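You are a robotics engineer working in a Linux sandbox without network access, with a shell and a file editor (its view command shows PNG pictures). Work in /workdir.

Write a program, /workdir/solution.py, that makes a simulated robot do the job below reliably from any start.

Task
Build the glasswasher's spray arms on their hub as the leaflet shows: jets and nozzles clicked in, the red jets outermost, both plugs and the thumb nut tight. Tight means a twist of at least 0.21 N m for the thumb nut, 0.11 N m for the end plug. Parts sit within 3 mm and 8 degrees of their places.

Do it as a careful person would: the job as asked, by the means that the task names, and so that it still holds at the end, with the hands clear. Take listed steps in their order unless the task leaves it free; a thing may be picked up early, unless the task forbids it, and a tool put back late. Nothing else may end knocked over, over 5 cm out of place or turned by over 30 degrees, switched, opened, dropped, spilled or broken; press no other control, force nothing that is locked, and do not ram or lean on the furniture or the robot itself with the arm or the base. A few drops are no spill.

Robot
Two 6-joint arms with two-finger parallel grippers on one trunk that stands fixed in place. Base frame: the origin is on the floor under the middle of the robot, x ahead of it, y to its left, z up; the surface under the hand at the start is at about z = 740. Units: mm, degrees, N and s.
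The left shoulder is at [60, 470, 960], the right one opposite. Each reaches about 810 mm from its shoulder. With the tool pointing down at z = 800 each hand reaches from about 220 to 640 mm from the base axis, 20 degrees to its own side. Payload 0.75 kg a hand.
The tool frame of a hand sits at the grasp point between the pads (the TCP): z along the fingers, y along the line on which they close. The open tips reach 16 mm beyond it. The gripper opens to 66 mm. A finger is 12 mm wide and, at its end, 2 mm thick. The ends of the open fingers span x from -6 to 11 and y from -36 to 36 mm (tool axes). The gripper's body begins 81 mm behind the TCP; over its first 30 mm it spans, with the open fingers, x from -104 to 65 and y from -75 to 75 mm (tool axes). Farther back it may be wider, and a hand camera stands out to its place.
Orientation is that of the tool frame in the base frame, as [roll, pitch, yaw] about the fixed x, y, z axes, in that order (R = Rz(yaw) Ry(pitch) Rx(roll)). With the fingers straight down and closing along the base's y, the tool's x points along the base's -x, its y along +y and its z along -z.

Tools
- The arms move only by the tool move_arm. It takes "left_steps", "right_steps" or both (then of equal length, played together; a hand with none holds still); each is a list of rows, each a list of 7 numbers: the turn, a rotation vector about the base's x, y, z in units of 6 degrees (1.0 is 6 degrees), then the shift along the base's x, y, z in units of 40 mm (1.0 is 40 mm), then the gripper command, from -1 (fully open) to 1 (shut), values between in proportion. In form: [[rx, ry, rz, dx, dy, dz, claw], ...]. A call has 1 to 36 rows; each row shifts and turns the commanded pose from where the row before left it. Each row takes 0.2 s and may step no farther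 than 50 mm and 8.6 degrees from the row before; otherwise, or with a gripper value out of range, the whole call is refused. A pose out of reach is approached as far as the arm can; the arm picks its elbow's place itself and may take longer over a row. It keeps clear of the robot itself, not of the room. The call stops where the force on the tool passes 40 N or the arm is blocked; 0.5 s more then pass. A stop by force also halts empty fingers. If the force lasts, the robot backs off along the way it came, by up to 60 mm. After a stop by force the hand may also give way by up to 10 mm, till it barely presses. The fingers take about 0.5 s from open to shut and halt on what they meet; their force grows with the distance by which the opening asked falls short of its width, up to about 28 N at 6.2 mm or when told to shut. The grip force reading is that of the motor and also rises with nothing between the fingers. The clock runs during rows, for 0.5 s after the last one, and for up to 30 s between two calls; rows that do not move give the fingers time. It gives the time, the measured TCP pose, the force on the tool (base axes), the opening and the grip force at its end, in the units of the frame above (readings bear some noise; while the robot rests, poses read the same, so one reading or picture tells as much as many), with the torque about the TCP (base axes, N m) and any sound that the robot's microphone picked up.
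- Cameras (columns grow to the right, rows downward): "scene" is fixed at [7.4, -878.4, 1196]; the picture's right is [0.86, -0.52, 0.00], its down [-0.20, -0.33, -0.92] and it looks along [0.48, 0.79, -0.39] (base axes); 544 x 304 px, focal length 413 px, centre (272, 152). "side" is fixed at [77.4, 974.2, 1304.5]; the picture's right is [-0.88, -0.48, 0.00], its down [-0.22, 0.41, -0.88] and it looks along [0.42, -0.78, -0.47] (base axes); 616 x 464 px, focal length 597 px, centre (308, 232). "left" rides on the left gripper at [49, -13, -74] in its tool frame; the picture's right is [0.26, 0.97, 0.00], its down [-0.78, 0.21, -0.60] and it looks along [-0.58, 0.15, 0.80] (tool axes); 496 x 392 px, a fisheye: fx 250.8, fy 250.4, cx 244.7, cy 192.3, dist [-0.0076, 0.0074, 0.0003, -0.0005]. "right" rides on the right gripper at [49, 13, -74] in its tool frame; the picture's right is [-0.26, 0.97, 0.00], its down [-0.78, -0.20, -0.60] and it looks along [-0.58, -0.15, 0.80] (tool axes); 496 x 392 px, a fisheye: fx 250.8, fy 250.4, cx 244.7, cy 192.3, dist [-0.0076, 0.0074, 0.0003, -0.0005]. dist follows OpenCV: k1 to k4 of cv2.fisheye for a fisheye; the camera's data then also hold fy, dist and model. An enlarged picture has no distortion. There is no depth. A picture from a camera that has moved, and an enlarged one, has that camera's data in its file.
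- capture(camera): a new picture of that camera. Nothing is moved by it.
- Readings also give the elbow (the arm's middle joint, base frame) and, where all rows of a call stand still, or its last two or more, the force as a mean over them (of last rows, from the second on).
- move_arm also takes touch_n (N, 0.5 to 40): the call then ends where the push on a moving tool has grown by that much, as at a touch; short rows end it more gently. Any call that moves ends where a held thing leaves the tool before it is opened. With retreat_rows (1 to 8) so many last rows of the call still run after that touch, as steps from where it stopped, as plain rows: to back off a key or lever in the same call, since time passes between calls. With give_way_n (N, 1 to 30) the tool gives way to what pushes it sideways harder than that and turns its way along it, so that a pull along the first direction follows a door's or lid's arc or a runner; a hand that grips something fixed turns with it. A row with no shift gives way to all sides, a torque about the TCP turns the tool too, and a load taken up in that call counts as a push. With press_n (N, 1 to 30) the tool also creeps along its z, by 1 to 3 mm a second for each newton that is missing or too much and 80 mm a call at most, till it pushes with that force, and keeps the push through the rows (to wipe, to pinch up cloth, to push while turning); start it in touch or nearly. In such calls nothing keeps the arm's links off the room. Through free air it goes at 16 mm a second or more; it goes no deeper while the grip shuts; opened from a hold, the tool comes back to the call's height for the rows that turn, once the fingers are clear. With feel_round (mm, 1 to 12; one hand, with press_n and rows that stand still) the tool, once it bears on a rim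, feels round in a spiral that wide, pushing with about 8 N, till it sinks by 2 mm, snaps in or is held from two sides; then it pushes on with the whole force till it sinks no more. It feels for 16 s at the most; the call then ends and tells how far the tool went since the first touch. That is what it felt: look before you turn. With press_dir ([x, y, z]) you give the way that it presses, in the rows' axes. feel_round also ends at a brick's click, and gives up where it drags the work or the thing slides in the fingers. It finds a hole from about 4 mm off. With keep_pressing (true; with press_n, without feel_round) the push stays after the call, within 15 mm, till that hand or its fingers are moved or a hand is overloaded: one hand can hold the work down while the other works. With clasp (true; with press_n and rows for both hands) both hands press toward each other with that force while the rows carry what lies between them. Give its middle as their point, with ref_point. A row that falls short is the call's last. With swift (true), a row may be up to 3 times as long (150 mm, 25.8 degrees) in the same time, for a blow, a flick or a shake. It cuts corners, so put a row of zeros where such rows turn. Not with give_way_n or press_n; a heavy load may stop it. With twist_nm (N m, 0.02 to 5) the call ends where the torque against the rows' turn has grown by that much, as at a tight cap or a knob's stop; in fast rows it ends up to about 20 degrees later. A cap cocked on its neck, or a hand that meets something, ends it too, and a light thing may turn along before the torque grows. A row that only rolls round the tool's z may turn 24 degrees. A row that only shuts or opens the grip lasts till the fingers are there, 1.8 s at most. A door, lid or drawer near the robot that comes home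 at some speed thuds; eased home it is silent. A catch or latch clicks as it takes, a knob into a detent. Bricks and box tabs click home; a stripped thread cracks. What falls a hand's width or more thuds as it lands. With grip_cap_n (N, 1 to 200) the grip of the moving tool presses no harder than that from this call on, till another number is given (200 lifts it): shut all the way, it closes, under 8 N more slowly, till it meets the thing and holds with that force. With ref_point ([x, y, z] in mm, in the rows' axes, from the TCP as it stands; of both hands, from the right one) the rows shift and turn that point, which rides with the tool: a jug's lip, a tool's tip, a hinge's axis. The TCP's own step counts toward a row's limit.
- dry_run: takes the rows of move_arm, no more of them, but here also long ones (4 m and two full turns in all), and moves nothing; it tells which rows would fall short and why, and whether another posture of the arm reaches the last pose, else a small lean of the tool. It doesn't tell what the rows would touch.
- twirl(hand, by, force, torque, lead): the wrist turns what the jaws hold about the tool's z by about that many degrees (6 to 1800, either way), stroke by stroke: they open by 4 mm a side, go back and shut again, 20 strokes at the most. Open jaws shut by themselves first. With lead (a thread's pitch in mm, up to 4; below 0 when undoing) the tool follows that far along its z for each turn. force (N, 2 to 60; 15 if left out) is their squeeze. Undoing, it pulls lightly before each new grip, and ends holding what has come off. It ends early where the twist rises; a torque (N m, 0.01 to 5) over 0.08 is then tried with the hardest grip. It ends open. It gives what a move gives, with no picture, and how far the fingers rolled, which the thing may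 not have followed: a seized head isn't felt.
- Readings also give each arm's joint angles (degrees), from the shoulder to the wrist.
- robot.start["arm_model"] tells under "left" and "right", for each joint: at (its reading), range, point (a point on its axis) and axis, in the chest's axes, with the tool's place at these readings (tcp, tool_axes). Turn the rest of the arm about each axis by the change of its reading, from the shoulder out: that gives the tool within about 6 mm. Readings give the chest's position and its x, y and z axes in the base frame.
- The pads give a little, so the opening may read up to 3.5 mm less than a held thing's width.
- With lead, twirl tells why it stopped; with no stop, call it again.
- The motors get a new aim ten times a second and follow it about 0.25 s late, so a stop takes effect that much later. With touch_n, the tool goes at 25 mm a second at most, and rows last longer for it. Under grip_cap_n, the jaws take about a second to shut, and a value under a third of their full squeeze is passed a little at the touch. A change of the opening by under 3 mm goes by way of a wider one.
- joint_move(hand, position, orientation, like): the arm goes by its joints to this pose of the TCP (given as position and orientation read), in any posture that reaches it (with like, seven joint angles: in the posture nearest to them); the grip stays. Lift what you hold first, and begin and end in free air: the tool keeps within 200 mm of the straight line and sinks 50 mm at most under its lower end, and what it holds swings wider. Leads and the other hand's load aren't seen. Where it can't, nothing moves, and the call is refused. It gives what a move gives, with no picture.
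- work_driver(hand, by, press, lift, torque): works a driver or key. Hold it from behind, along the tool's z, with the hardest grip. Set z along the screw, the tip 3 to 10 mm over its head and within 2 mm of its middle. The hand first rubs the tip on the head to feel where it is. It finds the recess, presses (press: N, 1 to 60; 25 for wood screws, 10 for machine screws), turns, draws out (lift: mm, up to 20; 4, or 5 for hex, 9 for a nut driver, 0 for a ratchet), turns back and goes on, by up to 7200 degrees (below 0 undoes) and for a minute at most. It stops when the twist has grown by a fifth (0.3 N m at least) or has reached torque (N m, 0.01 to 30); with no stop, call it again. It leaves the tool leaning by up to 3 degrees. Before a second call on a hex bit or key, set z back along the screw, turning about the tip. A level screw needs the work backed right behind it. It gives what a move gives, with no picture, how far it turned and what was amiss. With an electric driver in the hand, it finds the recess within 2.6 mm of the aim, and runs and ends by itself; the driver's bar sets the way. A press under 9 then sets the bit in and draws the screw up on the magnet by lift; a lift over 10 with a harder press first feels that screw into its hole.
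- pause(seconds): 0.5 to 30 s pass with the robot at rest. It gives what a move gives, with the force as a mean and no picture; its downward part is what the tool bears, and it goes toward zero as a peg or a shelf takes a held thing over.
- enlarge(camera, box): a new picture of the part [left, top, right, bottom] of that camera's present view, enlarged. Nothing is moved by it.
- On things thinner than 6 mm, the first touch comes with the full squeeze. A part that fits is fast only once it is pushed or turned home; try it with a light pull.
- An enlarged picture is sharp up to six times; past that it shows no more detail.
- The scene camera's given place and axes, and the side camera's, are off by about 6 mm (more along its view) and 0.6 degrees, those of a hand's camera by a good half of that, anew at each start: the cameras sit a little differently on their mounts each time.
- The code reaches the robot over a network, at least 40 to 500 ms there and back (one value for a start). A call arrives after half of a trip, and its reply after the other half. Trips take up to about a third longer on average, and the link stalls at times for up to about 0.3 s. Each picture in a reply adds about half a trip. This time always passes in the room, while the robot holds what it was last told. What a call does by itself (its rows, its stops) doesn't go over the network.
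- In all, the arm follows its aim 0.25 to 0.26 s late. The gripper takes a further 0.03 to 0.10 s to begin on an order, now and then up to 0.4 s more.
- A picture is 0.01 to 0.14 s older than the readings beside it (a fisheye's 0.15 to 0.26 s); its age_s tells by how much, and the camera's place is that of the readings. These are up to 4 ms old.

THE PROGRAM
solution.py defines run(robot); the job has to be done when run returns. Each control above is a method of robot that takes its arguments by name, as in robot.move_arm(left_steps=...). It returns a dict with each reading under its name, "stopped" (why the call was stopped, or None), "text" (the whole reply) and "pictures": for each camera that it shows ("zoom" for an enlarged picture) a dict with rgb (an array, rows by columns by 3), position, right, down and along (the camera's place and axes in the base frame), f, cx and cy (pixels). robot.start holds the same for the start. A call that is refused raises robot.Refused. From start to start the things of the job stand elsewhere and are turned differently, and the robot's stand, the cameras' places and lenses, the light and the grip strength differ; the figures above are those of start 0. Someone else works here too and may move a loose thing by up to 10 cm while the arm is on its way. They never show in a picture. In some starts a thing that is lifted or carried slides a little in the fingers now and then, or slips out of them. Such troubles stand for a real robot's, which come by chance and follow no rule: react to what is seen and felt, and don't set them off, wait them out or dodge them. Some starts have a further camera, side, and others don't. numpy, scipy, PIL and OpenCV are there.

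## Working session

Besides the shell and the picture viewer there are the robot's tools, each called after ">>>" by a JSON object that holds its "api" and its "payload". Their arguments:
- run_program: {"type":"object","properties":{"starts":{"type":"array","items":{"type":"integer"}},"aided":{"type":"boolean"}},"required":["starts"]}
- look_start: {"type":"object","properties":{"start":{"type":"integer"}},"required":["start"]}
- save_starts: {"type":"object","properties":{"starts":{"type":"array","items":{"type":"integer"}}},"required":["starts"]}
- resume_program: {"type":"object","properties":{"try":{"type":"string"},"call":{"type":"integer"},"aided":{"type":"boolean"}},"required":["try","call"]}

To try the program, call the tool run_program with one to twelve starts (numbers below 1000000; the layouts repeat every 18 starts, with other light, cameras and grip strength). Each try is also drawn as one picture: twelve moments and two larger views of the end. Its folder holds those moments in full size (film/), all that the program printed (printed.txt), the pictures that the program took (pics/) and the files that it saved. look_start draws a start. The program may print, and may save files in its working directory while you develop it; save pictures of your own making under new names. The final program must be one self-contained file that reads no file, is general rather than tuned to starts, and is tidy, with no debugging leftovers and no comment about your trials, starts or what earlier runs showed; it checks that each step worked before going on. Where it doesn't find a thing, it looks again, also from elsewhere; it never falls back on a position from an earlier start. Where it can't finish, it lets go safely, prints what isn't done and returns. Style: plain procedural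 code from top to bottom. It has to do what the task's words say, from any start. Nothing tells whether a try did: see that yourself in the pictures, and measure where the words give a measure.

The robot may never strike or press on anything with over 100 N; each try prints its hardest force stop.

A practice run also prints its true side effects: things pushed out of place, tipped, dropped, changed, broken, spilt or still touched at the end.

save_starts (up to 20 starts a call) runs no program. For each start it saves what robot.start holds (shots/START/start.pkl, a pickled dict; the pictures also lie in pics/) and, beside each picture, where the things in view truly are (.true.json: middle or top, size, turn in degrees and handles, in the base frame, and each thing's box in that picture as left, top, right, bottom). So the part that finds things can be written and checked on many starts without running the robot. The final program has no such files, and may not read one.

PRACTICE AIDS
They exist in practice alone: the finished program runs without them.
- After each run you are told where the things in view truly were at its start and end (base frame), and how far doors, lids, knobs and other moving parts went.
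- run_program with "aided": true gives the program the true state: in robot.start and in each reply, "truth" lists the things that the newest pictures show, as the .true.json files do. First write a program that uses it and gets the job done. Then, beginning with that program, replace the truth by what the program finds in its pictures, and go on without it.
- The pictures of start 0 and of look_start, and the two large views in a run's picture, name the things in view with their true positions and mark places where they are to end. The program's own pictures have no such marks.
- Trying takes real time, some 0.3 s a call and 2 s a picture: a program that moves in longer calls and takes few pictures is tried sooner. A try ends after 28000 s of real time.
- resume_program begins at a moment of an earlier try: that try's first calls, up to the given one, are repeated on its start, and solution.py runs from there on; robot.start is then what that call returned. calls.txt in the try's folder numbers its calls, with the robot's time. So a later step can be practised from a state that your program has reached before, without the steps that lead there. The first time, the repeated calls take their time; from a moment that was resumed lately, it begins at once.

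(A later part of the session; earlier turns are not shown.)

```bash
cd /workdir && cat dev/src/a_base.py
```

```text
"""Builds the glasswasher's spray arms on their hub, in the order of the leaflet."""
from types import SimpleNamespace as Record

import cv2
import numpy as np
from scipy.fft import fft2, ifft2
from scipy.ndimage import gaussian_filter1d
from scipy.sparse import coo_matrix
from scipy.sparse.csgraph import dijkstra
from scipy.spatial import cKDTree
from scipy.spatial.transform import Rotation

HANDS = ("left", "right")
TABLE = 740.0
UP = np.array([0.0, 0.0, 1.0])
world = Record()


# ---------------------------------------------------------------- geometry

def turn(vector):
    """Rotation matrices of rotation vectors given in degrees."""
    vector = np.asarray(vector, float)
    return Rotation.from_rotvec(vector.reshape(-1, 3), degrees=True).as_matrix().reshape(vector.shape + (3,))


def turn_of(matrix):
    return Rotation.from_matrix(matrix).as_rotvec(degrees=True)


def about(axis, degrees):
    """Rotation matrices about the x (0), y (1) or z (2) axis."""
    angle = np.radians(degrees)
    matrix = np.zeros(np.shape(angle) + (3, 3))
    i, j = (axis + 1) % 3, (axis + 2) % 3
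    matrix[..., axis, axis] = 1
    matrix[..., i, i] = matrix[..., j, j] = np.cos(angle)
    matrix[..., j, i] = np.sin(angle)
    matrix[..., i, j] = -np.sin(angle)
    return matrix


def norm(vector):
    return np.sqrt((np.asarray(vector, float) ** 2).sum(-1))


def unit(vector):
    return vector / (norm(vector)[..., None] + 1e-12)


def apply(matrix, vector):
    return (matrix @ np.asarray(vector, float)[..., None])[..., 0]


def inverse(matrix):
    return np.swapaxes(matrix, -1, -2)


def wrap(degrees, period=360):
    return (degrees + period / 2) % period - period / 2


def bearing(vector):
    return np.degrees(np.arctan2(vector[..., 1], vector[..., 0]))


def angle_between(first, second):
    return np.degrees(np.arccos(np.clip((first * second).sum(-1), -1, 1)))


def tilt_of(direction):
    return angle_between(direction, UP)


def heading(degrees):
    return about(2, degrees)[..., 0]


def grid(*axes):
    """All combinations of the given values, one to a row."""
    return np.stack(np.meshgrid(*axes, indexing="ij"), -1).reshape(-1, len(axes)).astype(float)


# ---------------------------------------------------------------- kinematics

UPPER_ARM, FOREARM, HAND_LENGTH = 305.94, 300.0, 200.0
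FINGERS_DOWN = np.diag([-1.0, 1.0, -1.0])
JOINT_LOW = np.array([-150, -60, 19, -165, 12, -168.0])
JOINT_HIGH = np.array([150, 77, 150, 165, 121, 168.0])


def tool_axes(yaw, lean=0.0, roll=0.0):
    """The tool faces yaw, its fingers reach out that way by lean, and it is rolled sideways."""
    return about(2, yaw) @ about(1, -np.asarray(lean)) @ about(0, roll) @ FINGERS_DOWN


def elbow_and_wrist(hand, joints):
    swing, upper, fore = about(2, joints[..., 0]), joints[..., 1], joints[..., 1] + joints[..., 2]
    elbow = hand.shoulder + UPPER_ARM * (swing @ about(1, upper))[..., 2]
    return elbow, elbow + FOREARM * (swing @ about(1, fore))[..., 2]


def pose_of(hand, joints):
    axes = (about(2, joints[..., 0]) @ about(1, joints[..., 1] + joints[..., 2]) @ about(2, joints[..., 3])
            @ about(1, joints[..., 4]) @ about(2, joints[..., 5]))
    return elbow_and_wrist(hand, joints)[1] + HAND_LENGTH * axes[..., 2], axes


def joints_of(hand, place, axes):
    wrist = place - HAND_LENGTH * axes[..., 2] - hand.shoulder
    cosine = (norm(wrist) ** 2 - UPPER_ARM ** 2 - FOREARM ** 2) / (2 * UPPER_ARM * FOREARM)
    bend = np.arccos(np.clip(cosine, -1, 1))
    lift = (np.arctan2(norm(wrist[..., :2]), wrist[..., 2])
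            - np.arctan2(FOREARM * np.sin(bend), UPPER_ARM + FOREARM * np.cos(bend)))
    rest = inverse(about(2, bearing(wrist)) @ about(1, np.degrees(lift + bend))) @ axes
    return np.degrees(np.stack([np.radians(bearing(wrist)), lift, bend,
                                np.arctan2(rest[..., 1, 2], rest[..., 0, 2]),
                                np.radians(tilt_of(rest[..., 2])),
                                np.arctan2(rest[..., 2, 1], -rest[..., 2, 0])], -1))


def joint_margin(hand, joints):
    """Degrees by which true joint angles stay inside the arm's useful range."""
    read = joints - hand.offset
    return np.minimum(read - JOINT_LOW, JOINT_HIGH - read).min(-1)


# ---------------------------------------------------------------- robot calls

def call(name, **arguments):
    reply = getattr(world.robot, name)(**arguments)
    if "left_position" in reply:
        world.reading = reply
    debug_call(name, arguments, reply)  #DBG
    return reply


def reading(hand, name):
    return world.reading[hand.name + "_" + name]


def read_pose(hand):
    angles = reading(hand, "orientation")
    return np.array(reading(hand, "position")), Rotation.from_euler("xyz", angles, degrees=True).as_matrix()


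def true_joints(hand):
    return joints_of(hand, *read_pose(hand)) + hand.offset


def true_pose(hand):
    return pose_of(hand, true_joints(hand))


def camera_axes(picture):
    return Rotation.from_matrix(np.c_[picture["right"], picture["down"], picture["along"]]).as_matrix()


def set_up(robot):
    world.robot, world.reading, world.hands = robot, robot.start, []
    for name in HANDS:
        shoulder = np.add(robot.start["arm_model"][name]["point"][1], robot.start["chest position"])
        hand = Record(name=name, side=np.sign(shoulder[1]), shoulder=shoulder.round(), offset=np.zeros(6),
                      opening=66.0, held=None)
        place, axes = read_pose(hand)
        picture = robot.start["pictures"][name]
        hand.given_mount = (axes.T @ (picture["position"] - place), axes.T @ camera_axes(picture))
        hand.mount = hand.given_mount
        hand.lens = lens_of(picture)
        hand.command = joints_of(hand, place, axes)
        world.hands.append(hand)


# ---------------------------------------------------------------- motion

def sag_and_friction(joints):
    """How far each joint hangs below its aim, and how far it trails it, in degrees."""
    sag = np.zeros(joints.shape) + [0, 0.62, 0.57, 0, -0.18, 0]
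    sag[..., 1] += 0.9 * np.sin(np.radians(joints[..., 1]))
    friction = np.zeros(joints.shape) + [0.25, 0, 0.5, 0.19, 0.15, 0.33]
    friction[..., 1] = 0.58 * sag[..., 1]
    return sag, friction


def rows_for(hand, commands):
    places, axes = pose_of(hand, np.vstack([hand.command, commands]))
    claw = np.full((len(commands), 1), np.clip(1 - hand.opening / 33, -1, 1))
    return np.hstack([turn_of(axes[1:] @ inverse(axes[:-1])) / 6, np.diff(places, axis=0) / 40, claw]).tolist()


def play(moves, **options):
    """Sends (hand, commanded joints) pairs of equal length as rows, and returns the last reply."""
    for first in range(0, len(moves[0][1]), 36):
        rows = {hand.name + "_steps": rows_for(hand, path[first:first + 36]) for hand, path in moves}
        reply = call("move_arm", **rows, **options)
        for hand, path in moves:
            hand.command = joints_of(hand, *read_pose(hand)) if reply["stopped"] else path[first:first + 36][-1]
        if reply["stopped"]:
            break
    return reply


def path_lengths(hand, path):
    """Distance along a joint path, in which a degree of turn counts as 5.5 mm."""
    places, axes = pose_of(hand, path)
    steps = np.maximum(norm(np.diff(places, axis=0)), 5.5 * norm(turn_of(axes[1:] @ inverse(axes[:-1]))))
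    return np.r_[0, np.cumsum(steps + 1e-6)]


def along(path, lengths, at):
    return np.stack([np.interp(at, lengths, column) for column in path.T], -1)


def paced(hand, waypoints, speed):
    """Commands, one to a row, that lead through true joint angles with an easy start and end."""
    sag = sag_and_friction(hand.command)[0]
    path = np.vstack([true_joints(hand), waypoints]) - hand.offset
    path = along(path, np.arange(len(path)), np.linspace(0, len(path) - 1, 6 * len(path)))
    lengths = path_lengths(hand, path)
    for count in range(1, 400):
        steps = np.minimum(speed, np.minimum(np.arange(1, count + 1) * 10.0, np.arange(count, 0, -1) * 7.0 - 3))
        if steps.sum() >= lengths[-1]:
            break
    path = along(path, lengths, np.r_[0, np.cumsum(steps)] / steps.sum() * lengths[-1])
    sag, friction = sag_and_friction(path[1:])
    commands, lead = path[1:] - sag, np.clip((hand.command - path[0] + sag[0]) / friction[0], -1, 1)
    for row, change in enumerate(np.diff(path, axis=0)):
        lead = np.clip(lead + change / 0.12, -1, 1)
        commands[row] += lead * friction[row]
    return commands


def within_rows(hand, commands):
    """Splits any step that is longer than a row may be."""
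    path = np.vstack([hand.command, commands])
    pieces = np.ceil(np.diff(path_lengths(hand, path)) / 45).astype(int)
    return np.vstack([np.linspace(a, b, n + 1)[1:] for a, b, n in zip(path[:-1], path[1:], pieces)])


def follow(moves, speed=40.0, rest=0, **options):
    """Leads each hand through its true joint angles at so many mm a row, then rests so many rows."""
    paths = [within_rows(hand, paced(hand, waypoints, speed)) for hand, waypoints in moves]
    count = max(map(len, paths)) + rest
    return play([(hand, path[np.minimum(np.arange(count), len(path) - 1)]) for (hand, _), path in zip(moves, paths)],
                **options)


def anchor(hand):
    """Makes the commanded pose known again; the hand has to be in free air."""
    read = joints_of(hand, *read_pose(hand))
    hand.command = read - sag_and_friction(read)[0]
    place, axes = pose_of(hand, hand.command)
    call("joint_move", hand=hand.name, position=place.tolist(),
         orientation=Rotation.from_matrix(axes).as_euler("xyz", degrees=True).tolist())


# ---------------------------------------------------------------- cameras

def lens_of(picture):
    height, width = picture["rgb"].shape[:2]
    fisheye = picture.get("model") == "fisheye"
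    return Record(focal=np.array([picture["f"], picture.get("fy", picture["f"])]), size=np.array([width, height]),
                  middle=np.array([picture["cx"], picture["cy"]]), dist=picture["dist"] if fisheye else None)


def distortion(lens, angle):
    return 1 + sum(k * angle ** (2 * i + 2) for i, k in enumerate(lens.dist))


def to_pixels(lens, points):
    """Pixels of points given in the camera's axes."""
    if lens.dist is None:
        return lens.middle + lens.focal * points[..., :2] / np.maximum(points[..., 2:], 1e-3)
    radius = norm(points[..., :2]) + 1e-9
    angle = np.arctan2(radius, points[..., 2])
    return lens.middle + lens.focal * points[..., :2] * (angle * distortion(lens, angle) / radius)[..., None]


def to_rays(lens, pixels):
    flat = (pixels - lens.middle) / lens.focal
    if lens.dist is None:
        return unit(np.concatenate([flat, np.ones(flat.shape[:-1] + (1,))], -1))
    angle = radius = norm(flat)[..., None] + 1e-9
    for _ in range(3):
        angle = radius / distortion(lens, angle)
    return np.concatenate([np.sin(angle) * flat / radius, np.cos(angle)], -1)


def camera_pose(hand, place, axes):
    return place + apply(axes, hand.mount[0]), axes @ hand.mount[1]


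def locate_view(view):
    view.tool = pose_of(view.hand, view.joints + view.hand.offset)
    view.place, view.axes = camera_pose(view.hand, *view.tool)


def project(view, points):
    return to_pixels(view.lens, (points - view.place) @ view.axes)


def rays(view, pixels):
    return to_rays(view.lens, np.asarray(pixels, float)) @ view.axes.T


def take_view(hand, box=None):
    """A picture of the hand's camera, enlarged if a box is given, with the camera's true pose."""
    if box is None:
        reply = call("capture", camera=hand.name)
    else:
        reply = call("enlarge", camera=hand.name, box=[float(value) for value in box])
    picture = next(iter(reply["pictures"].values()))
    axes = camera_axes(picture) @ hand.given_mount[1].T
    view = Record(hand=hand, rgb=picture["rgb"], lens=lens_of(picture), opening=reading(hand, "opening"),
                  joints=joints_of(hand, picture["position"] - axes @ hand.given_mount[0], axes))
    locate_view(view)
    debug_view(view, reply)  #DBG
    return view



# ---------------------------------------------------------------- the gripper

FINGERTIP = np.array([2.9, 0.0, 16.4])
FINGER = [(16.4, -2.1, 7.9, 0.1, 1.7), (-24, -16.5, 16, 4, 19.5), (-45, -24, 27, 6, 26), (-81, -30, 28, 0, 30)]


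def finger_sections(opening, margin=0.0):
    """Corners of both fingers' cross-sections in the tool's axes, by finger and section."""
    return np.array([[[(x, side * (opening / 2 + y), z + margin) for x in (back - margin, front + margin)
                       for y in (inner - margin, outer + margin)] for z, back, front, inner, outer in FINGER]
                     for side in (-1, 1)])


def clear_of_fingers(view, margin):
    """A mask of the picture without the lens's dark rim, the gripper and so many mm round the fingers."""
    width, height = view.lens.size
    lines = to_rays(view.lens, grid(np.arange(1, height, 4), np.arange(1, width, 4))[:, ::-1])
    clear = (lines[:, 2] > 0.52) & (lines @ view.hand.mount[1][2] > 0.34)
    mask = cv2.resize(np.uint8(255) * clear.reshape(-1, (width + 2) // 4), (width, height), interpolation=cv2.INTER_NEAREST)
    mask[:3], mask[-3:], mask[:, :3], mask[:, -3:] = 0, 0, 0, 0
    for finger in finger_sections(view.opening, margin):
        for corners in np.hstack([finger[:-1], finger[1:]]):
            points = corners[:, None] + np.linspace(0, 1, 9)[:, None, None, None] * (corners - corners[:, None])
            local = (points.reshape(-1, 3) - view.hand.mount[0]) @ view.hand.mount[1]
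            pixels = np.clip(to_pixels(view.lens, local[local[:, 2] > 1]), -2e4, 2e4)
            cv2.fillConvexPoly(mask, cv2.convexHull(pixels.round().astype(np.int32)), 0)
    return mask
```

```bash
cd /workdir && cat dev/src/b_calib.py dev/src/c_fit.py dev/src/d_things.py
```

```text
# ---------------------------------------------------------------- calibration

def feature_matches(views):
    """View numbers and camera rays of the features that two pictures share."""
    sift, found = cv2.SIFT_create(1200, contrastThreshold=0.012, enable_precise_upscale=True), []
    for view in views:
        keys, marks = sift.detectAndCompute(cv2.cvtColor(view.rgb, cv2.COLOR_RGB2GRAY), clear_of_fingers(view, 3))
        found.append((to_rays(view.lens, np.array([key.pt for key in keys])),
                      np.sqrt(marks / marks.sum(1, keepdims=True))))
    pairs, first, second = [], [], []
    for i, (rays_i, marks_i) in enumerate(found):
        for j, (rays_j, marks_j) in enumerate(found[:i]):
            likeness = marks_i @ marks_j.T
            best, rows = likeness.argmax(1), np.arange(len(likeness))
            top, mutual = likeness[rows, best], likeness.argmax(0)[best] == rows
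            likeness[rows, best] = 0
            good = mutual & (1 - top < 0.62 * (1 - likeness.max(1)))
            pairs += [(i, j)] * good.sum()
            first.append(rays_i[good])
            second.append(rays_j[best[good]])
    return np.array(pairs), np.vstack(first), np.vstack(second)


def set_calibration(values, views):
    for hand, own in zip(world.hands, values.reshape(2, 12)):
        hand.offset = own[:6]
        hand.mount = (hand.given_mount[0] + own[6:9], turn(own[9:]) @ hand.given_mount[1])
    for view in views:
        locate_view(view)


def calibrate(views):
    """Finds the joints' true zeros and the cameras' true mounts, so that the rays of shared features meet.

    Returns the points where they meet.
    """
    pairs, first, second = feature_matches(views)
    spread = np.tile([0.7, 0.7, 0.7, 2.5, 2.5, 2.5, 2.5, 2.5, 2.5, 0.3, 0.3, 0.3], 2)

    def misfit(values):
        set_calibration(values, views)
        places, axes = np.array([view.place for view in views]), np.array([view.axes for view in views])
        a, b = apply(axes[pairs[:, 0]], first), apply(axes[pairs[:, 1]], second)
        base, across = places[pairs[:, 1]] - places[pairs[:, 0]], np.cross(a, b)
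        skew = (base * across).sum(1) / np.hypot(norm(np.cross(base, a)), norm(np.cross(base, b)))
        ranges = [(np.cross(base, ray) * across).sum(1) / (norm(across) ** 2 + 1e-9) for ray in (b, a)]
        ahead = (np.minimum(*ranges) > 60) & (np.maximum(*ranges) < 2500)
        return np.degrees(skew), ahead, places[pairs[:, 0]] + ranges[0][:, None] * a

    values = np.zeros(24)
    for scale in np.r_[np.geomspace(3, 0.1, 16), [0.1] * 4]:
        skew, ahead, _ = misfit(values)
        slopes = np.stack([(misfit(values + 0.01 * step)[0] - skew) / 0.01 for step in np.eye(24)], 1)
        weight = ahead / (1 + (skew / scale) ** 2) ** 2 / (2 * scale) ** 2
        normal = slopes.T @ (weight[:, None] * slopes) + np.diag(spread ** -2.0)
        values = values - np.linalg.solve(normal, slopes.T @ (weight * skew) + values / spread ** 2)
    skew, ahead, points = misfit(values)
    agree = ahead & (np.abs(skew) < 0.15)
    log("calibration", len(skew), agree.sum(), values, np.sqrt(np.diag(np.linalg.inv(normal))) * 10)  #DBG
    DBG.cal = values  #DBG
    return points[agree]


# ---------------------------------------------------------------- solids

def circle(radius, x=0.0, y=0.0, count=32):
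    return [x, y] + radius * heading(np.arange(count) * 360 / count)[:, :2]


def rectangle(length, width, corner=0.01):
    arcs = [heading(np.linspace(start, start + 90, 5))[:, :2] * corner
            + np.sign(heading(start + 45)[:2]) * [length / 2 - corner, width / 2 - corner] for start in range(0, 360, 90)]
    return np.vstack(arcs)


def edge_of(outline, height, step):
    """Evenly spaced points and their tangents along a closed outline at a height."""
    loop = np.vstack([outline, outline[:1]])
    lengths = np.r_[0, np.cumsum(norm(np.diff(loop, axis=0)) + 1e-9)]
    count = max(20, int(lengths[-1] / step))
    at = (np.arange(count) + 0.5) * lengths[-1] / count
    points = np.c_[along(loop, lengths, at), np.full(count, height)]
    ahead = along(loop, lengths, at + 0.45 * min(2, at[0])) - along(loop, lengths, at - 0.45 * min(2, at[0]))
    return np.hstack([points, unit(np.c_[ahead, np.zeros(count)])])


def section(outlines, cell):
    """A raster of the area inside the first outline and outside the others."""
    corner = outlines[0].min(0) - 2 * cell
    raster = np.zeros(((outlines[0].max(0) - corner) / cell + 3).astype(int)[::-1], np.uint8)
    cv2.fillPoly(raster, [np.round((outline - corner) / cell * 16).astype(np.int32) for outline in outlines], 1, shift=4)
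    return Record(raster=cv2.erode(raster, np.ones((3, 3))), corner=corner, cell=cell)


def lathe(profile, marks=(), step=2.5, smooth=()):
    """A solid of revolution from its (radius, height) outline; marks are further circles on its surface."""
    profile = np.array(profile, float)
    circles = [point for i, point in enumerate(profile) if point[0] > 0 and i not in smooth] + list(marks)
    walls = [(a, b) for a, b in zip(profile[:-1], profile[1:]) if b[1] - a[1] > 1.5 and min(a[0], b[0]) > 0]
    return Record(round=True, walls=walls, step=step, section=section([profile - [0.5, 0] * (profile[:, :1] == 0)], 0.15),
                  edges=np.vstack([edge_of(circle(radius, count=96), height, step) for radius, height in circles]))


def prism(outline, low, high, holes=(), step=4.0, foot=True):
    """An upright solid with holes that open at its top."""
    edges = [edge_of(outline, high, step)] + [edge_of(hole, high, step / 2) for hole in holes]
    return Record(round=False, walls=[], low=low, high=high, section=section([outline], 0.3),
                  edges=np.vstack(edges + [edge_of(outline, low, 2 * step)] * foot))


def inside(solid, points):
    flat = np.stack([norm(points[..., :2]), points[..., 2]], -1) if solid.round else points[..., :2]
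    cut = solid.section
    cells = np.clip(np.round((flat - cut.corner) / cut.cell).astype(int), 0, np.array(cut.raster.shape[::-1]) - 1)
    filled = cut.raster[cells[..., 1], cells[..., 0]] > 0
    return filled if solid.round else filled & (points[..., 2] > solid.low + 0.1) & (points[..., 2] < solid.high - 0.1)


def outline_seen_from(solid, eye):
    """The solid's edges, and the lines along which its round walls turn away from the eye."""
    edges = [solid.edges]
    for (r0, z0), (r1, z1) in solid.walls:
        cosine = (r0 + (r1 - r0) / (z1 - z0) * (eye[2] - z0)) / (norm(eye[:2]) + 1e-9)
        share = np.linspace(0, 1, int((z1 - z0) / solid.step * 2) + 3)[1:-1, None]
        for side in (-1, 1) if abs(cosine) < 1 else ():
            out = heading(bearing(eye) + side * np.degrees(np.arccos(cosine)))
            foot, line = r0 * out + z0 * UP, (r1 - r0) * out + (z1 - z0) * UP
            edges.append(np.hstack([foot + share * line, 0 * share + unit(line)]))
    return np.vstack(edges)


def hidden(points, eye, things):
    """Which points lie behind one of the things, as seen from the eye."""
    strides = np.r_[0.6, 1.2, 2, 3, 4.5, 6, 8, 10, 12.5, 15:40:3, 42:170:6]
    line = points[:, None] + strides[:, None] * unit(eye - points)[:, None]
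    covered = np.zeros(len(points), bool)
    for thing in things:
        near = norm(line - thing.place) < thing.shape.reach
        local, filled = (line[near] - thing.place) @ thing.axes, np.zeros(near.shape, bool)
        filled[near] = np.any([inside(solid, local) for solid in thing.shape.solids], 0)
        covered |= filled.any(1)
    return covered


def sample(image, pixels):
    """Image values between pixels, for an array of pixels of any shape."""
    flat = pixels.reshape(-1, 2).astype(np.float32)
    padded = np.resize(flat, (len(flat) // 1000 + 1, 1000, 2))
    values = cv2.remap(image, padded, None, cv2.INTER_LINEAR, borderMode=cv2.BORDER_CONSTANT)
    return values.reshape((-1,) + image.shape[2:])[:len(flat)].reshape(pixels.shape[:-1] + image.shape[2:])


def visible_edges(thing, view, others):
    """Edge points of the thing that the view shows, their pixels and the edges' normals in the picture."""
    eye = (view.place - thing.place) @ thing.axes
    edges = np.vstack([outline_seen_from(solid, eye) for solid in thing.shape.solids])
    points, tangents = thing.place + edges[:, :3] @ thing.axes.T, edges[:, 3:] @ thing.axes.T
    pixels = project(view, points)
    shown = (sample(usable(view), pixels) == 255) & ((points - view.place) @ view.axes[:, 2] > 20)
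    shown[shown] = ~hidden(points[shown], view.place, [thing] + others)
    ahead = unit(project(view, points[shown] + 0.1 * tangents[shown]) - pixels[shown])
    return points[shown], pixels[shown], ahead[:, ::-1] * [1, -1]


# ---------------------------------------------------------------- fitting shapes to pictures

def brightness(rgb):
    """Colours on a scale on which a change of light is about a shift."""
    return np.log(rgb.astype(np.float32) + 25)


def edge_field(image, faint):
    """Each pixel's edge strength from 0 to 1, as a vector at twice the angle of the edge's normal."""
    dx, dy = (cv2.Scharr(image, -1, *order, scale=1 / 32).reshape(image.shape[:2] + (-1,)) for order in ((1, 0), (0, 1)))
    xx, yy, xy = (dx * dx).mean(2), (dy * dy).mean(2), (dx * dy).mean(2)
    return np.dstack([xx - yy, 2 * xy]) / (xx + yy + faint ** 2)[..., None]


def doubled(normals):
    return np.stack([normals[..., 0] ** 2 - normals[..., 1] ** 2, 2 * normals[..., 0] * normals[..., 1]], -1)


def usable(view):
    if not hasattr(view, "usable"):
        view.usable = clear_of_fingers(view, 0.9)
    return view.usable


def prepare(view):
    if not hasattr(view, "field"):
        view.smooth = cv2.GaussianBlur(brightness(view.rgb), (0, 0), 1.1 if view.lens.dist is None else 0.6)
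        slope = cv2.Scharr(view.smooth, -1, 1, 0, scale=1 / 32)
        view.faint = max(0.003, 3.5 * float(np.median(np.abs(slope[usable(view) > 0])))) if usable(view).any() else 1.0
        view.field = edge_field(view.smooth, 2 * view.faint) * (usable(view) > 0)[..., None]


def moved(thing, change, frame, pivot):
    """The thing shifted along and turned about the frame's axes, by mm and degrees."""
    rotation = turn(frame @ change[3:])
    return Record(**{**vars(thing), "axes": rotation @ thing.axes,
                     "place": pivot + frame @ change[:3] + rotation @ (thing.place - pivot)})


def pixel_slopes(view, points, pixels, frame, pivot):
    """How the pixels move with each of the six ways of moving."""
    steps = [np.broadcast_to(axis, points.shape) for axis in frame.T]
    steps += [np.cross(np.radians(axis), points - pivot) for axis in frame.T]
    return np.stack([(project(view, points + 0.05 * step) - pixels) / 0.05 for step in steps], -1)


def nearest_edges(view, pixels, normals, reach, gate):
    """Distance along each normal to the most likely edge of the picture, and that edge's strength."""
    offsets = np.arange(-reach - 1, reach + 1.1, 0.5)
    line = pixels[:, None] + offsets[:, None] * normals[:, None]
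    profile = sum(sample(view.smooth, line + side * normals[:, None, ::-1] * [1, -1]) for side in (-1.5, 0, 1.5)) / 3
    slope = np.sqrt(((profile[:, 2:] - profile[:, :-2]) ** 2).mean(2))
    before, here, after = slope[:, :-2], slope[:, 1:-1], slope[:, 2:]
    strength = here ** 2 / (here ** 2 + (1.5 * view.faint) ** 2) * ((here >= before) & (here > after))
    strength = strength * (sample(gate, line[:, 2:-2]) > 127)
    best = (strength * here ** 0.3 * np.exp(-(offsets[2:-2] / reach) ** 2)).argmax(1)[:, None]
    before, here, after, strength = (np.take_along_axis(a, best, 1)[:, 0] for a in (before, here, after, strength))
    between = np.clip((before - after) / np.minimum(2 * (before - 2 * here + after), -1e-9), -0.5, 0.5)
    return offsets[2:-2][best[:, 0]] + 0.5 * between, strength


def fit(thing, views, spread, frame=np.eye(3), others=(), gates=None, tries=400):
    """The pose near the thing's, within the six spreads, whose edges lie best on those of the pictures.

    Returns a copy of the thing; its support is the share of its edge points that found an edge.
    """
    spread, total = np.array(spread, float) + 1e-4, np.zeros(6)
    pivot, others, chance = thing.place + thing.shape.middle * thing.axes[:, 2], list(others), np.random.default_rng(0)
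    gates = gates or [usable(view) for view in views]
    for view in views:
        prepare(view)

    def look():
        now, seen = moved(thing, total, frame, pivot), []
        for view, gate in zip(views, gates):
            points, pixels, normals = visible_edges(now, view, others)
            if len(points) > 8:
                seen.append((view, gate, pixels, normals, pixel_slopes(view, points, pixels, frame, pivot + frame @ total[:3])))
        return seen

    width = np.diag(spread)
    for stage in range(7 if tries else 0):
        if stage in (0, 2, 4):
            seen, centre = look(), total.copy()
        guesses = total + np.vstack([np.zeros(6), chance.normal(size=(tries * (3 if stage == 0 else 1), 6)) @ width])
        score, count = np.zeros(len(guesses)), 1
        for view, gate, pixels, normals, slopes in seen:
            stride = len(pixels) * len(seen) // 500 + 1
            pixels, normals, slopes = pixels[::stride], normals[::stride], slopes[::stride]
            blur = np.clip(0.2 * np.sqrt((((normals[:, None] @ slopes)[:, 0] @ width.T) ** 2).sum(1).mean()), 0.6, 6)
            field = cv2.GaussianBlur(view.field * (gate > 0)[..., None], (0, 0), blur) * max(1.0, blur / 2)
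            at = pixels + np.einsum("nij,gj->gni", slopes, guesses - centre, optimize=True)
            score, count = score + np.einsum("gni,ni->g", sample(field, at), doubled(normals)), count + len(pixels)
        order = np.argsort(0.002 * ((guesses / spread) ** 2).sum(1) - score / count)
        total, elite = guesses[order[0]], guesses[order[:16]]
        width = np.linalg.cholesky((elite - total).T @ (elite - total) / 32 + 0.12 * width.T @ width).T
    support, count = 0.0, 0
    for reach in (4, 3, 2.5, 2):
        seen = look()
        if not seen:
            break
        found = [nearest_edges(view, pixels, normals, reach, gate) for view, gate, pixels, normals, _ in seen]
        gaps, strength = (np.concatenate(column) for column in zip(*found))
        slopes, step = np.vstack([(normals[:, None] @ slopes)[:, 0] for *_, normals, slopes in seen]), np.zeros(6)
        for _ in range(5):
            weight = strength / (1 + ((gaps - slopes @ step) / (0.4 * reach)) ** 2) ** 2
            normal = slopes.T @ (weight[:, None] * slopes) / 4 + np.diag(spread ** -2.0)
            step = np.linalg.solve(normal, slopes.T @ (weight * gaps) / 4 - total / spread ** 2)
        total, count = total + step, len(gaps)
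        support = float(np.mean(strength * np.exp(-((gaps - slopes @ step) / 1.5) ** 2)))
    result = moved(thing, total, frame, pivot)
    result.support, result.count = support, count
    debug_fit(result, views, others)  #DBG
    return result


# ---------------------------------------------------------------- the things of the job

def block(length, width, corner, low, high, wall=1e3):
    """A rounded box for keeping clear of; with a wall it is hollow."""
    return length / 2, width / 2, corner, low, high, wall


def drum(radius, low, high, wall=1e3):
    return block(2 * radius, 2 * radius, radius, low, high, wall)


def shape_of(solids, blocks, **more):
    blocks = np.array(blocks, float)
    height, spread = blocks[:, 4].max(), (norm(blocks[:, :2] - blocks[:, 2:3]) + blocks[:, 2]).max()
    return Record(**{"solids": solids, "blocks": blocks, "height": height, "middle": height / 2, "spread": spread,
                     "reach": np.hypot(spread, height) + 1, "round": solids[0].round, "hue": None, "stem": 0.0, **more})


def stemmed(profile, hue, marks=()):
    """A jet, nozzle or plug: a head that the fingers hold, on a stem."""
    (radius, stem), (_, shoulder), height = profile[4], profile[5], profile[-1][1]
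    return shape_of([lathe(profile, marks, 1.5)], [drum(profile[3][0], 0, stem), drum(radius, stem, height)],
                    profile=profile, hue=hue, stem=stem, width=2 * radius, band=(stem, shoulder))


def bush(profile, hue):
    radius, height = np.max(profile, 0)
    return shape_of([lathe(profile, step=2)], [drum(radius, 0, height)], profile=profile, hue=hue, width=2 * radius,
                    band=(0, height))


def spray_arm(length, width, end, height, slot, holes):
    corners = np.vstack([circle(width / 2), circle(end, length / 2 - end), circle(end, end - length / 2)])
    outline = cv2.convexHull(corners.astype(np.float32))[:, 0].astype(float)
    holes = [rectangle(*slot)] + [circle(radius, side * x) for x, radius in holes for side in (-1, 1)]
    return shape_of([prism(outline, 0, height, holes)], [block(length, width / 2 + end, end, 0, height),
                                                         block(length / 3, width, 5, 0, height)],
                    width=width, band=(0, height))


def spindle(radius, flat):
    return np.clip(circle(radius, count=64), [-radius, -flat], [radius, flat])


def space(length, width, low, high):
    """A box that is only kept clear of."""
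    return shape_of([prism(rectangle(9, 9), low, high)], [block(length, width, 0, low, high)])


def tray(length, width, floor, rim):
    return shape_of([prism(rectangle(length - 4, width - 4, 12), rim - 3, rim - 2, step=8, foot=False)],
                    [block(length, width, 12, 0, floor), block(length, width, 12, 0, rim, 5)])


JET = [(0, 0), (3.5, 0), (5, 3), (5, 8.5), (9, 8.5), (9, 19.6), (6, 22.8), (0, 22.8)]
NOZZLE = [(0, 0), (2.6, 0), (3.9, 2.5), (3.9, 7.5), (7.5, 7.5), (7.5, 17), (4.5, 20), (0, 20)]
PLUG = [(0, 0), (5.3, 0), (7.75, 2.5), (7.75, 10.3), (12.2, 10.3), (12.2, 31.7), (0, 31.7)]
SCREEN = [(19.2, 0), (58.5, 0), (58.5, 7.5), (55, 7.5), (55, 1.5), (23.6, 1.5), (23.6, 26), (19.2, 26)]
SHAPES = {
    "hub": shape_of([prism(rectangle(200, 140, 2), 0, 10), lathe([(0, 10), (18, 10), (18, 48), (15, 54), (0, 54)], step=2),
                     prism(spindle(10, 7.2), 54, 127, step=1.5), prism(spindle(8, 5.2), 127, 130, step=1.5, foot=False),
                     lathe([(0, 130), (4, 130), (4, 151), (3, 152), (0, 152)], step=1.5)],
                    [block(200, 140, 2, 0, 10), drum(18, 10, 54), drum(10, 54, 130), drum(4, 130, 152)], middle=10),
    "table": shape_of([prism(rectangle(600, 1200), -1, 0, step=10, foot=False)], [block(600, 1200, 0, -40, 0)]),
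    "ground": space(3000, 3000, -200, 0),
    "crossbar": space(260, 1260, 0, 110),
    "leaflet": space(330, 460, -100, 0),
    "round the plate": space(224, 164, 0, 1),
    "under the wash arm": space(400, 96, 0, 1),
    "under the rinse arm": space(76, 310, 0, 1),
    "boss": shape_of([lathe([(0, 10), (18, 10), (18, 48), (0, 48)])], [drum(18, 10, 54)], width=36, band=(16, 30)),
    "mat tray": tray(384, 240, 8, 13),
    "steel tray": tray(326, 232, 4, 11),
    "rack": shape_of([prism(rectangle(140, 190, 5), 0, 10, step=6, foot=False)], [block(140, 190, 5, 0, 10)]),
    "scrap screen": shape_of([lathe(SCREEN, step=3)], [drum(58.5, 0, 2), drum(58.5, 0, 7.5, 4), drum(23.6, 0, 26)],
                             width=47.2, band=(6, 26)),
    "bearing ring": bush([(10.5, 0), (20, 0), (20, 12), (11.5, 12), (10.5, 11)], None),
    "spacer sleeve": bush([(10.35, 0), (15, 0), (15, 26), (11.35, 26), (10.35, 25.2)], 143),
    "thrust washer": bush([(4.5, 0), (15, 0), (15, 8), (5.5, 8), (4.5, 7)], 25),
    "thumb nut": bush([(4.5, 0), (16, 0), (16, 18), (14, 20), (0, 20)], 42),
    "wash arm": spray_arm(360, 46, 17.5, 22, (20.8, 14.8), [(48, 5.8), (80, 5.8), (112, 5.8), (162, 8.4)]),
    "rinse arm": spray_arm(280, 36, 11, 16, (14.8, 20.8), [(60, 4.6), (115, 4.6)]),
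    "end plug": stemmed(PLUG, "black"),
    "blue jet": stemmed(JET, 221, [(3.15, 22.9)]),
    "red jet": stemmed(JET, 2, [(3.15, 22.9)]),
    "nozzle": stemmed(NOZZLE, 47, [(2.2, 20.1)]),
}

# The leaflet's steps: the part, the step whose part carries it (None: the hub), and its place and turn on that.
WASH_ARM, RINSE_ARM = 2, 12
STEPS = ([("scrap screen", None, (0, 0, 10), 0), ("bearing ring", None, (0, 0, 54), 0), ("wash arm", None, (0, 0, 66), 0)]
         + [("end plug", WASH_ARM, (x, 0, 11.7), 0) for x in (-162, 162)]
         + [("red jet", WASH_ARM, (x, 0, 13.5), 0) for x in (-112, 112)]
         + [("blue jet", WASH_ARM, (x, 0, 13.5), 0) for x in (-48, 48, -80, 80)]
         + [("spacer sleeve", None, (0, 0, 88), 0), ("rinse arm", None, (0, 0, 114), 90)]
         + [("nozzle", RINSE_ARM, (x, 0, 8.5), 0) for x in (-60, 60, -115, 115)]
         + [("thrust washer", RINSE_ARM, (0, 0, 16), 0), ("thumb nut", RINSE_ARM, (0, 0, 24), 0)])


def new_thing(kind, place, axes=np.eye(3)):
    return Record(kind=kind, shape=SHAPES[kind], place=np.array(place, float), axes=axes)


def posed(thing, place, axes):
    return Record(**{**vars(thing), "place": place, "axes": axes})


def carrier_of(step, hub=None):
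    """What the step's part goes on: as it was seen if it is fitted, else where it is going to be."""
    under = STEPS[step][1]
    return (hub or world.hub) if under is None else world.fitted.get(under) or seat_of(under, hub)


def seat_of(step, hub=None):
    (kind, _, place, yaw), carrier = STEPS[step], carrier_of(step, hub)
    return new_thing(kind, carrier.place + carrier.axes @ place, carrier.axes @ about(2, yaw))


def middle_of(thing):
    return thing.place + thing.shape.middle * thing.axes[..., 2]


def box_distance(a, b):
    return np.hypot(np.maximum(a, 0), np.maximum(b, 0)) + np.minimum(np.maximum(a, b), 0)


def side_distance(box, local):
    """How far points in a thing's axes lie outside the plan of one of its blocks."""
    length, width, corner, _, _, wall = box
    flat = box_distance(np.abs(local[..., 0]) - length + corner, np.abs(local[..., 1]) - width + corner) - corner
    return np.maximum(flat, -wall - flat)


def distance_to(thing, points):
    """How far the points lie outside the thing's blocks; negative inside."""
    local = (points - thing.place) @ thing.axes
    return np.min([box_distance(side_distance(box, local), np.maximum(box[3] - local[..., 2], local[..., 2] - box[4]))
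                   for box in thing.shape.blocks], 0)


def plan_distance(thing, points):
    """How far the points lie beside the thing, seen from above."""
    flat = (points[..., :2] - middle_of(thing)[:2]) @ about(2, bearing(thing.axes[:, 0]))[:2, :2]
    if thing.axes[2, 2] < 0.99 and thing.shape.round:
        return norm(flat) - max(thing.shape.spread, thing.shape.middle) - 2
    return np.min([side_distance(box, flat) for box in thing.shape.blocks], 0)


def floor_height(points):
    """The height of the table, the tray or the rack at the points."""
    heights = np.full(points.shape[:-1], TABLE)
    for thing, top in zip(world.trays, (8, 4, 14)):
        heights[plan_distance(thing, points) < 0] = TABLE + top
    return heights
```

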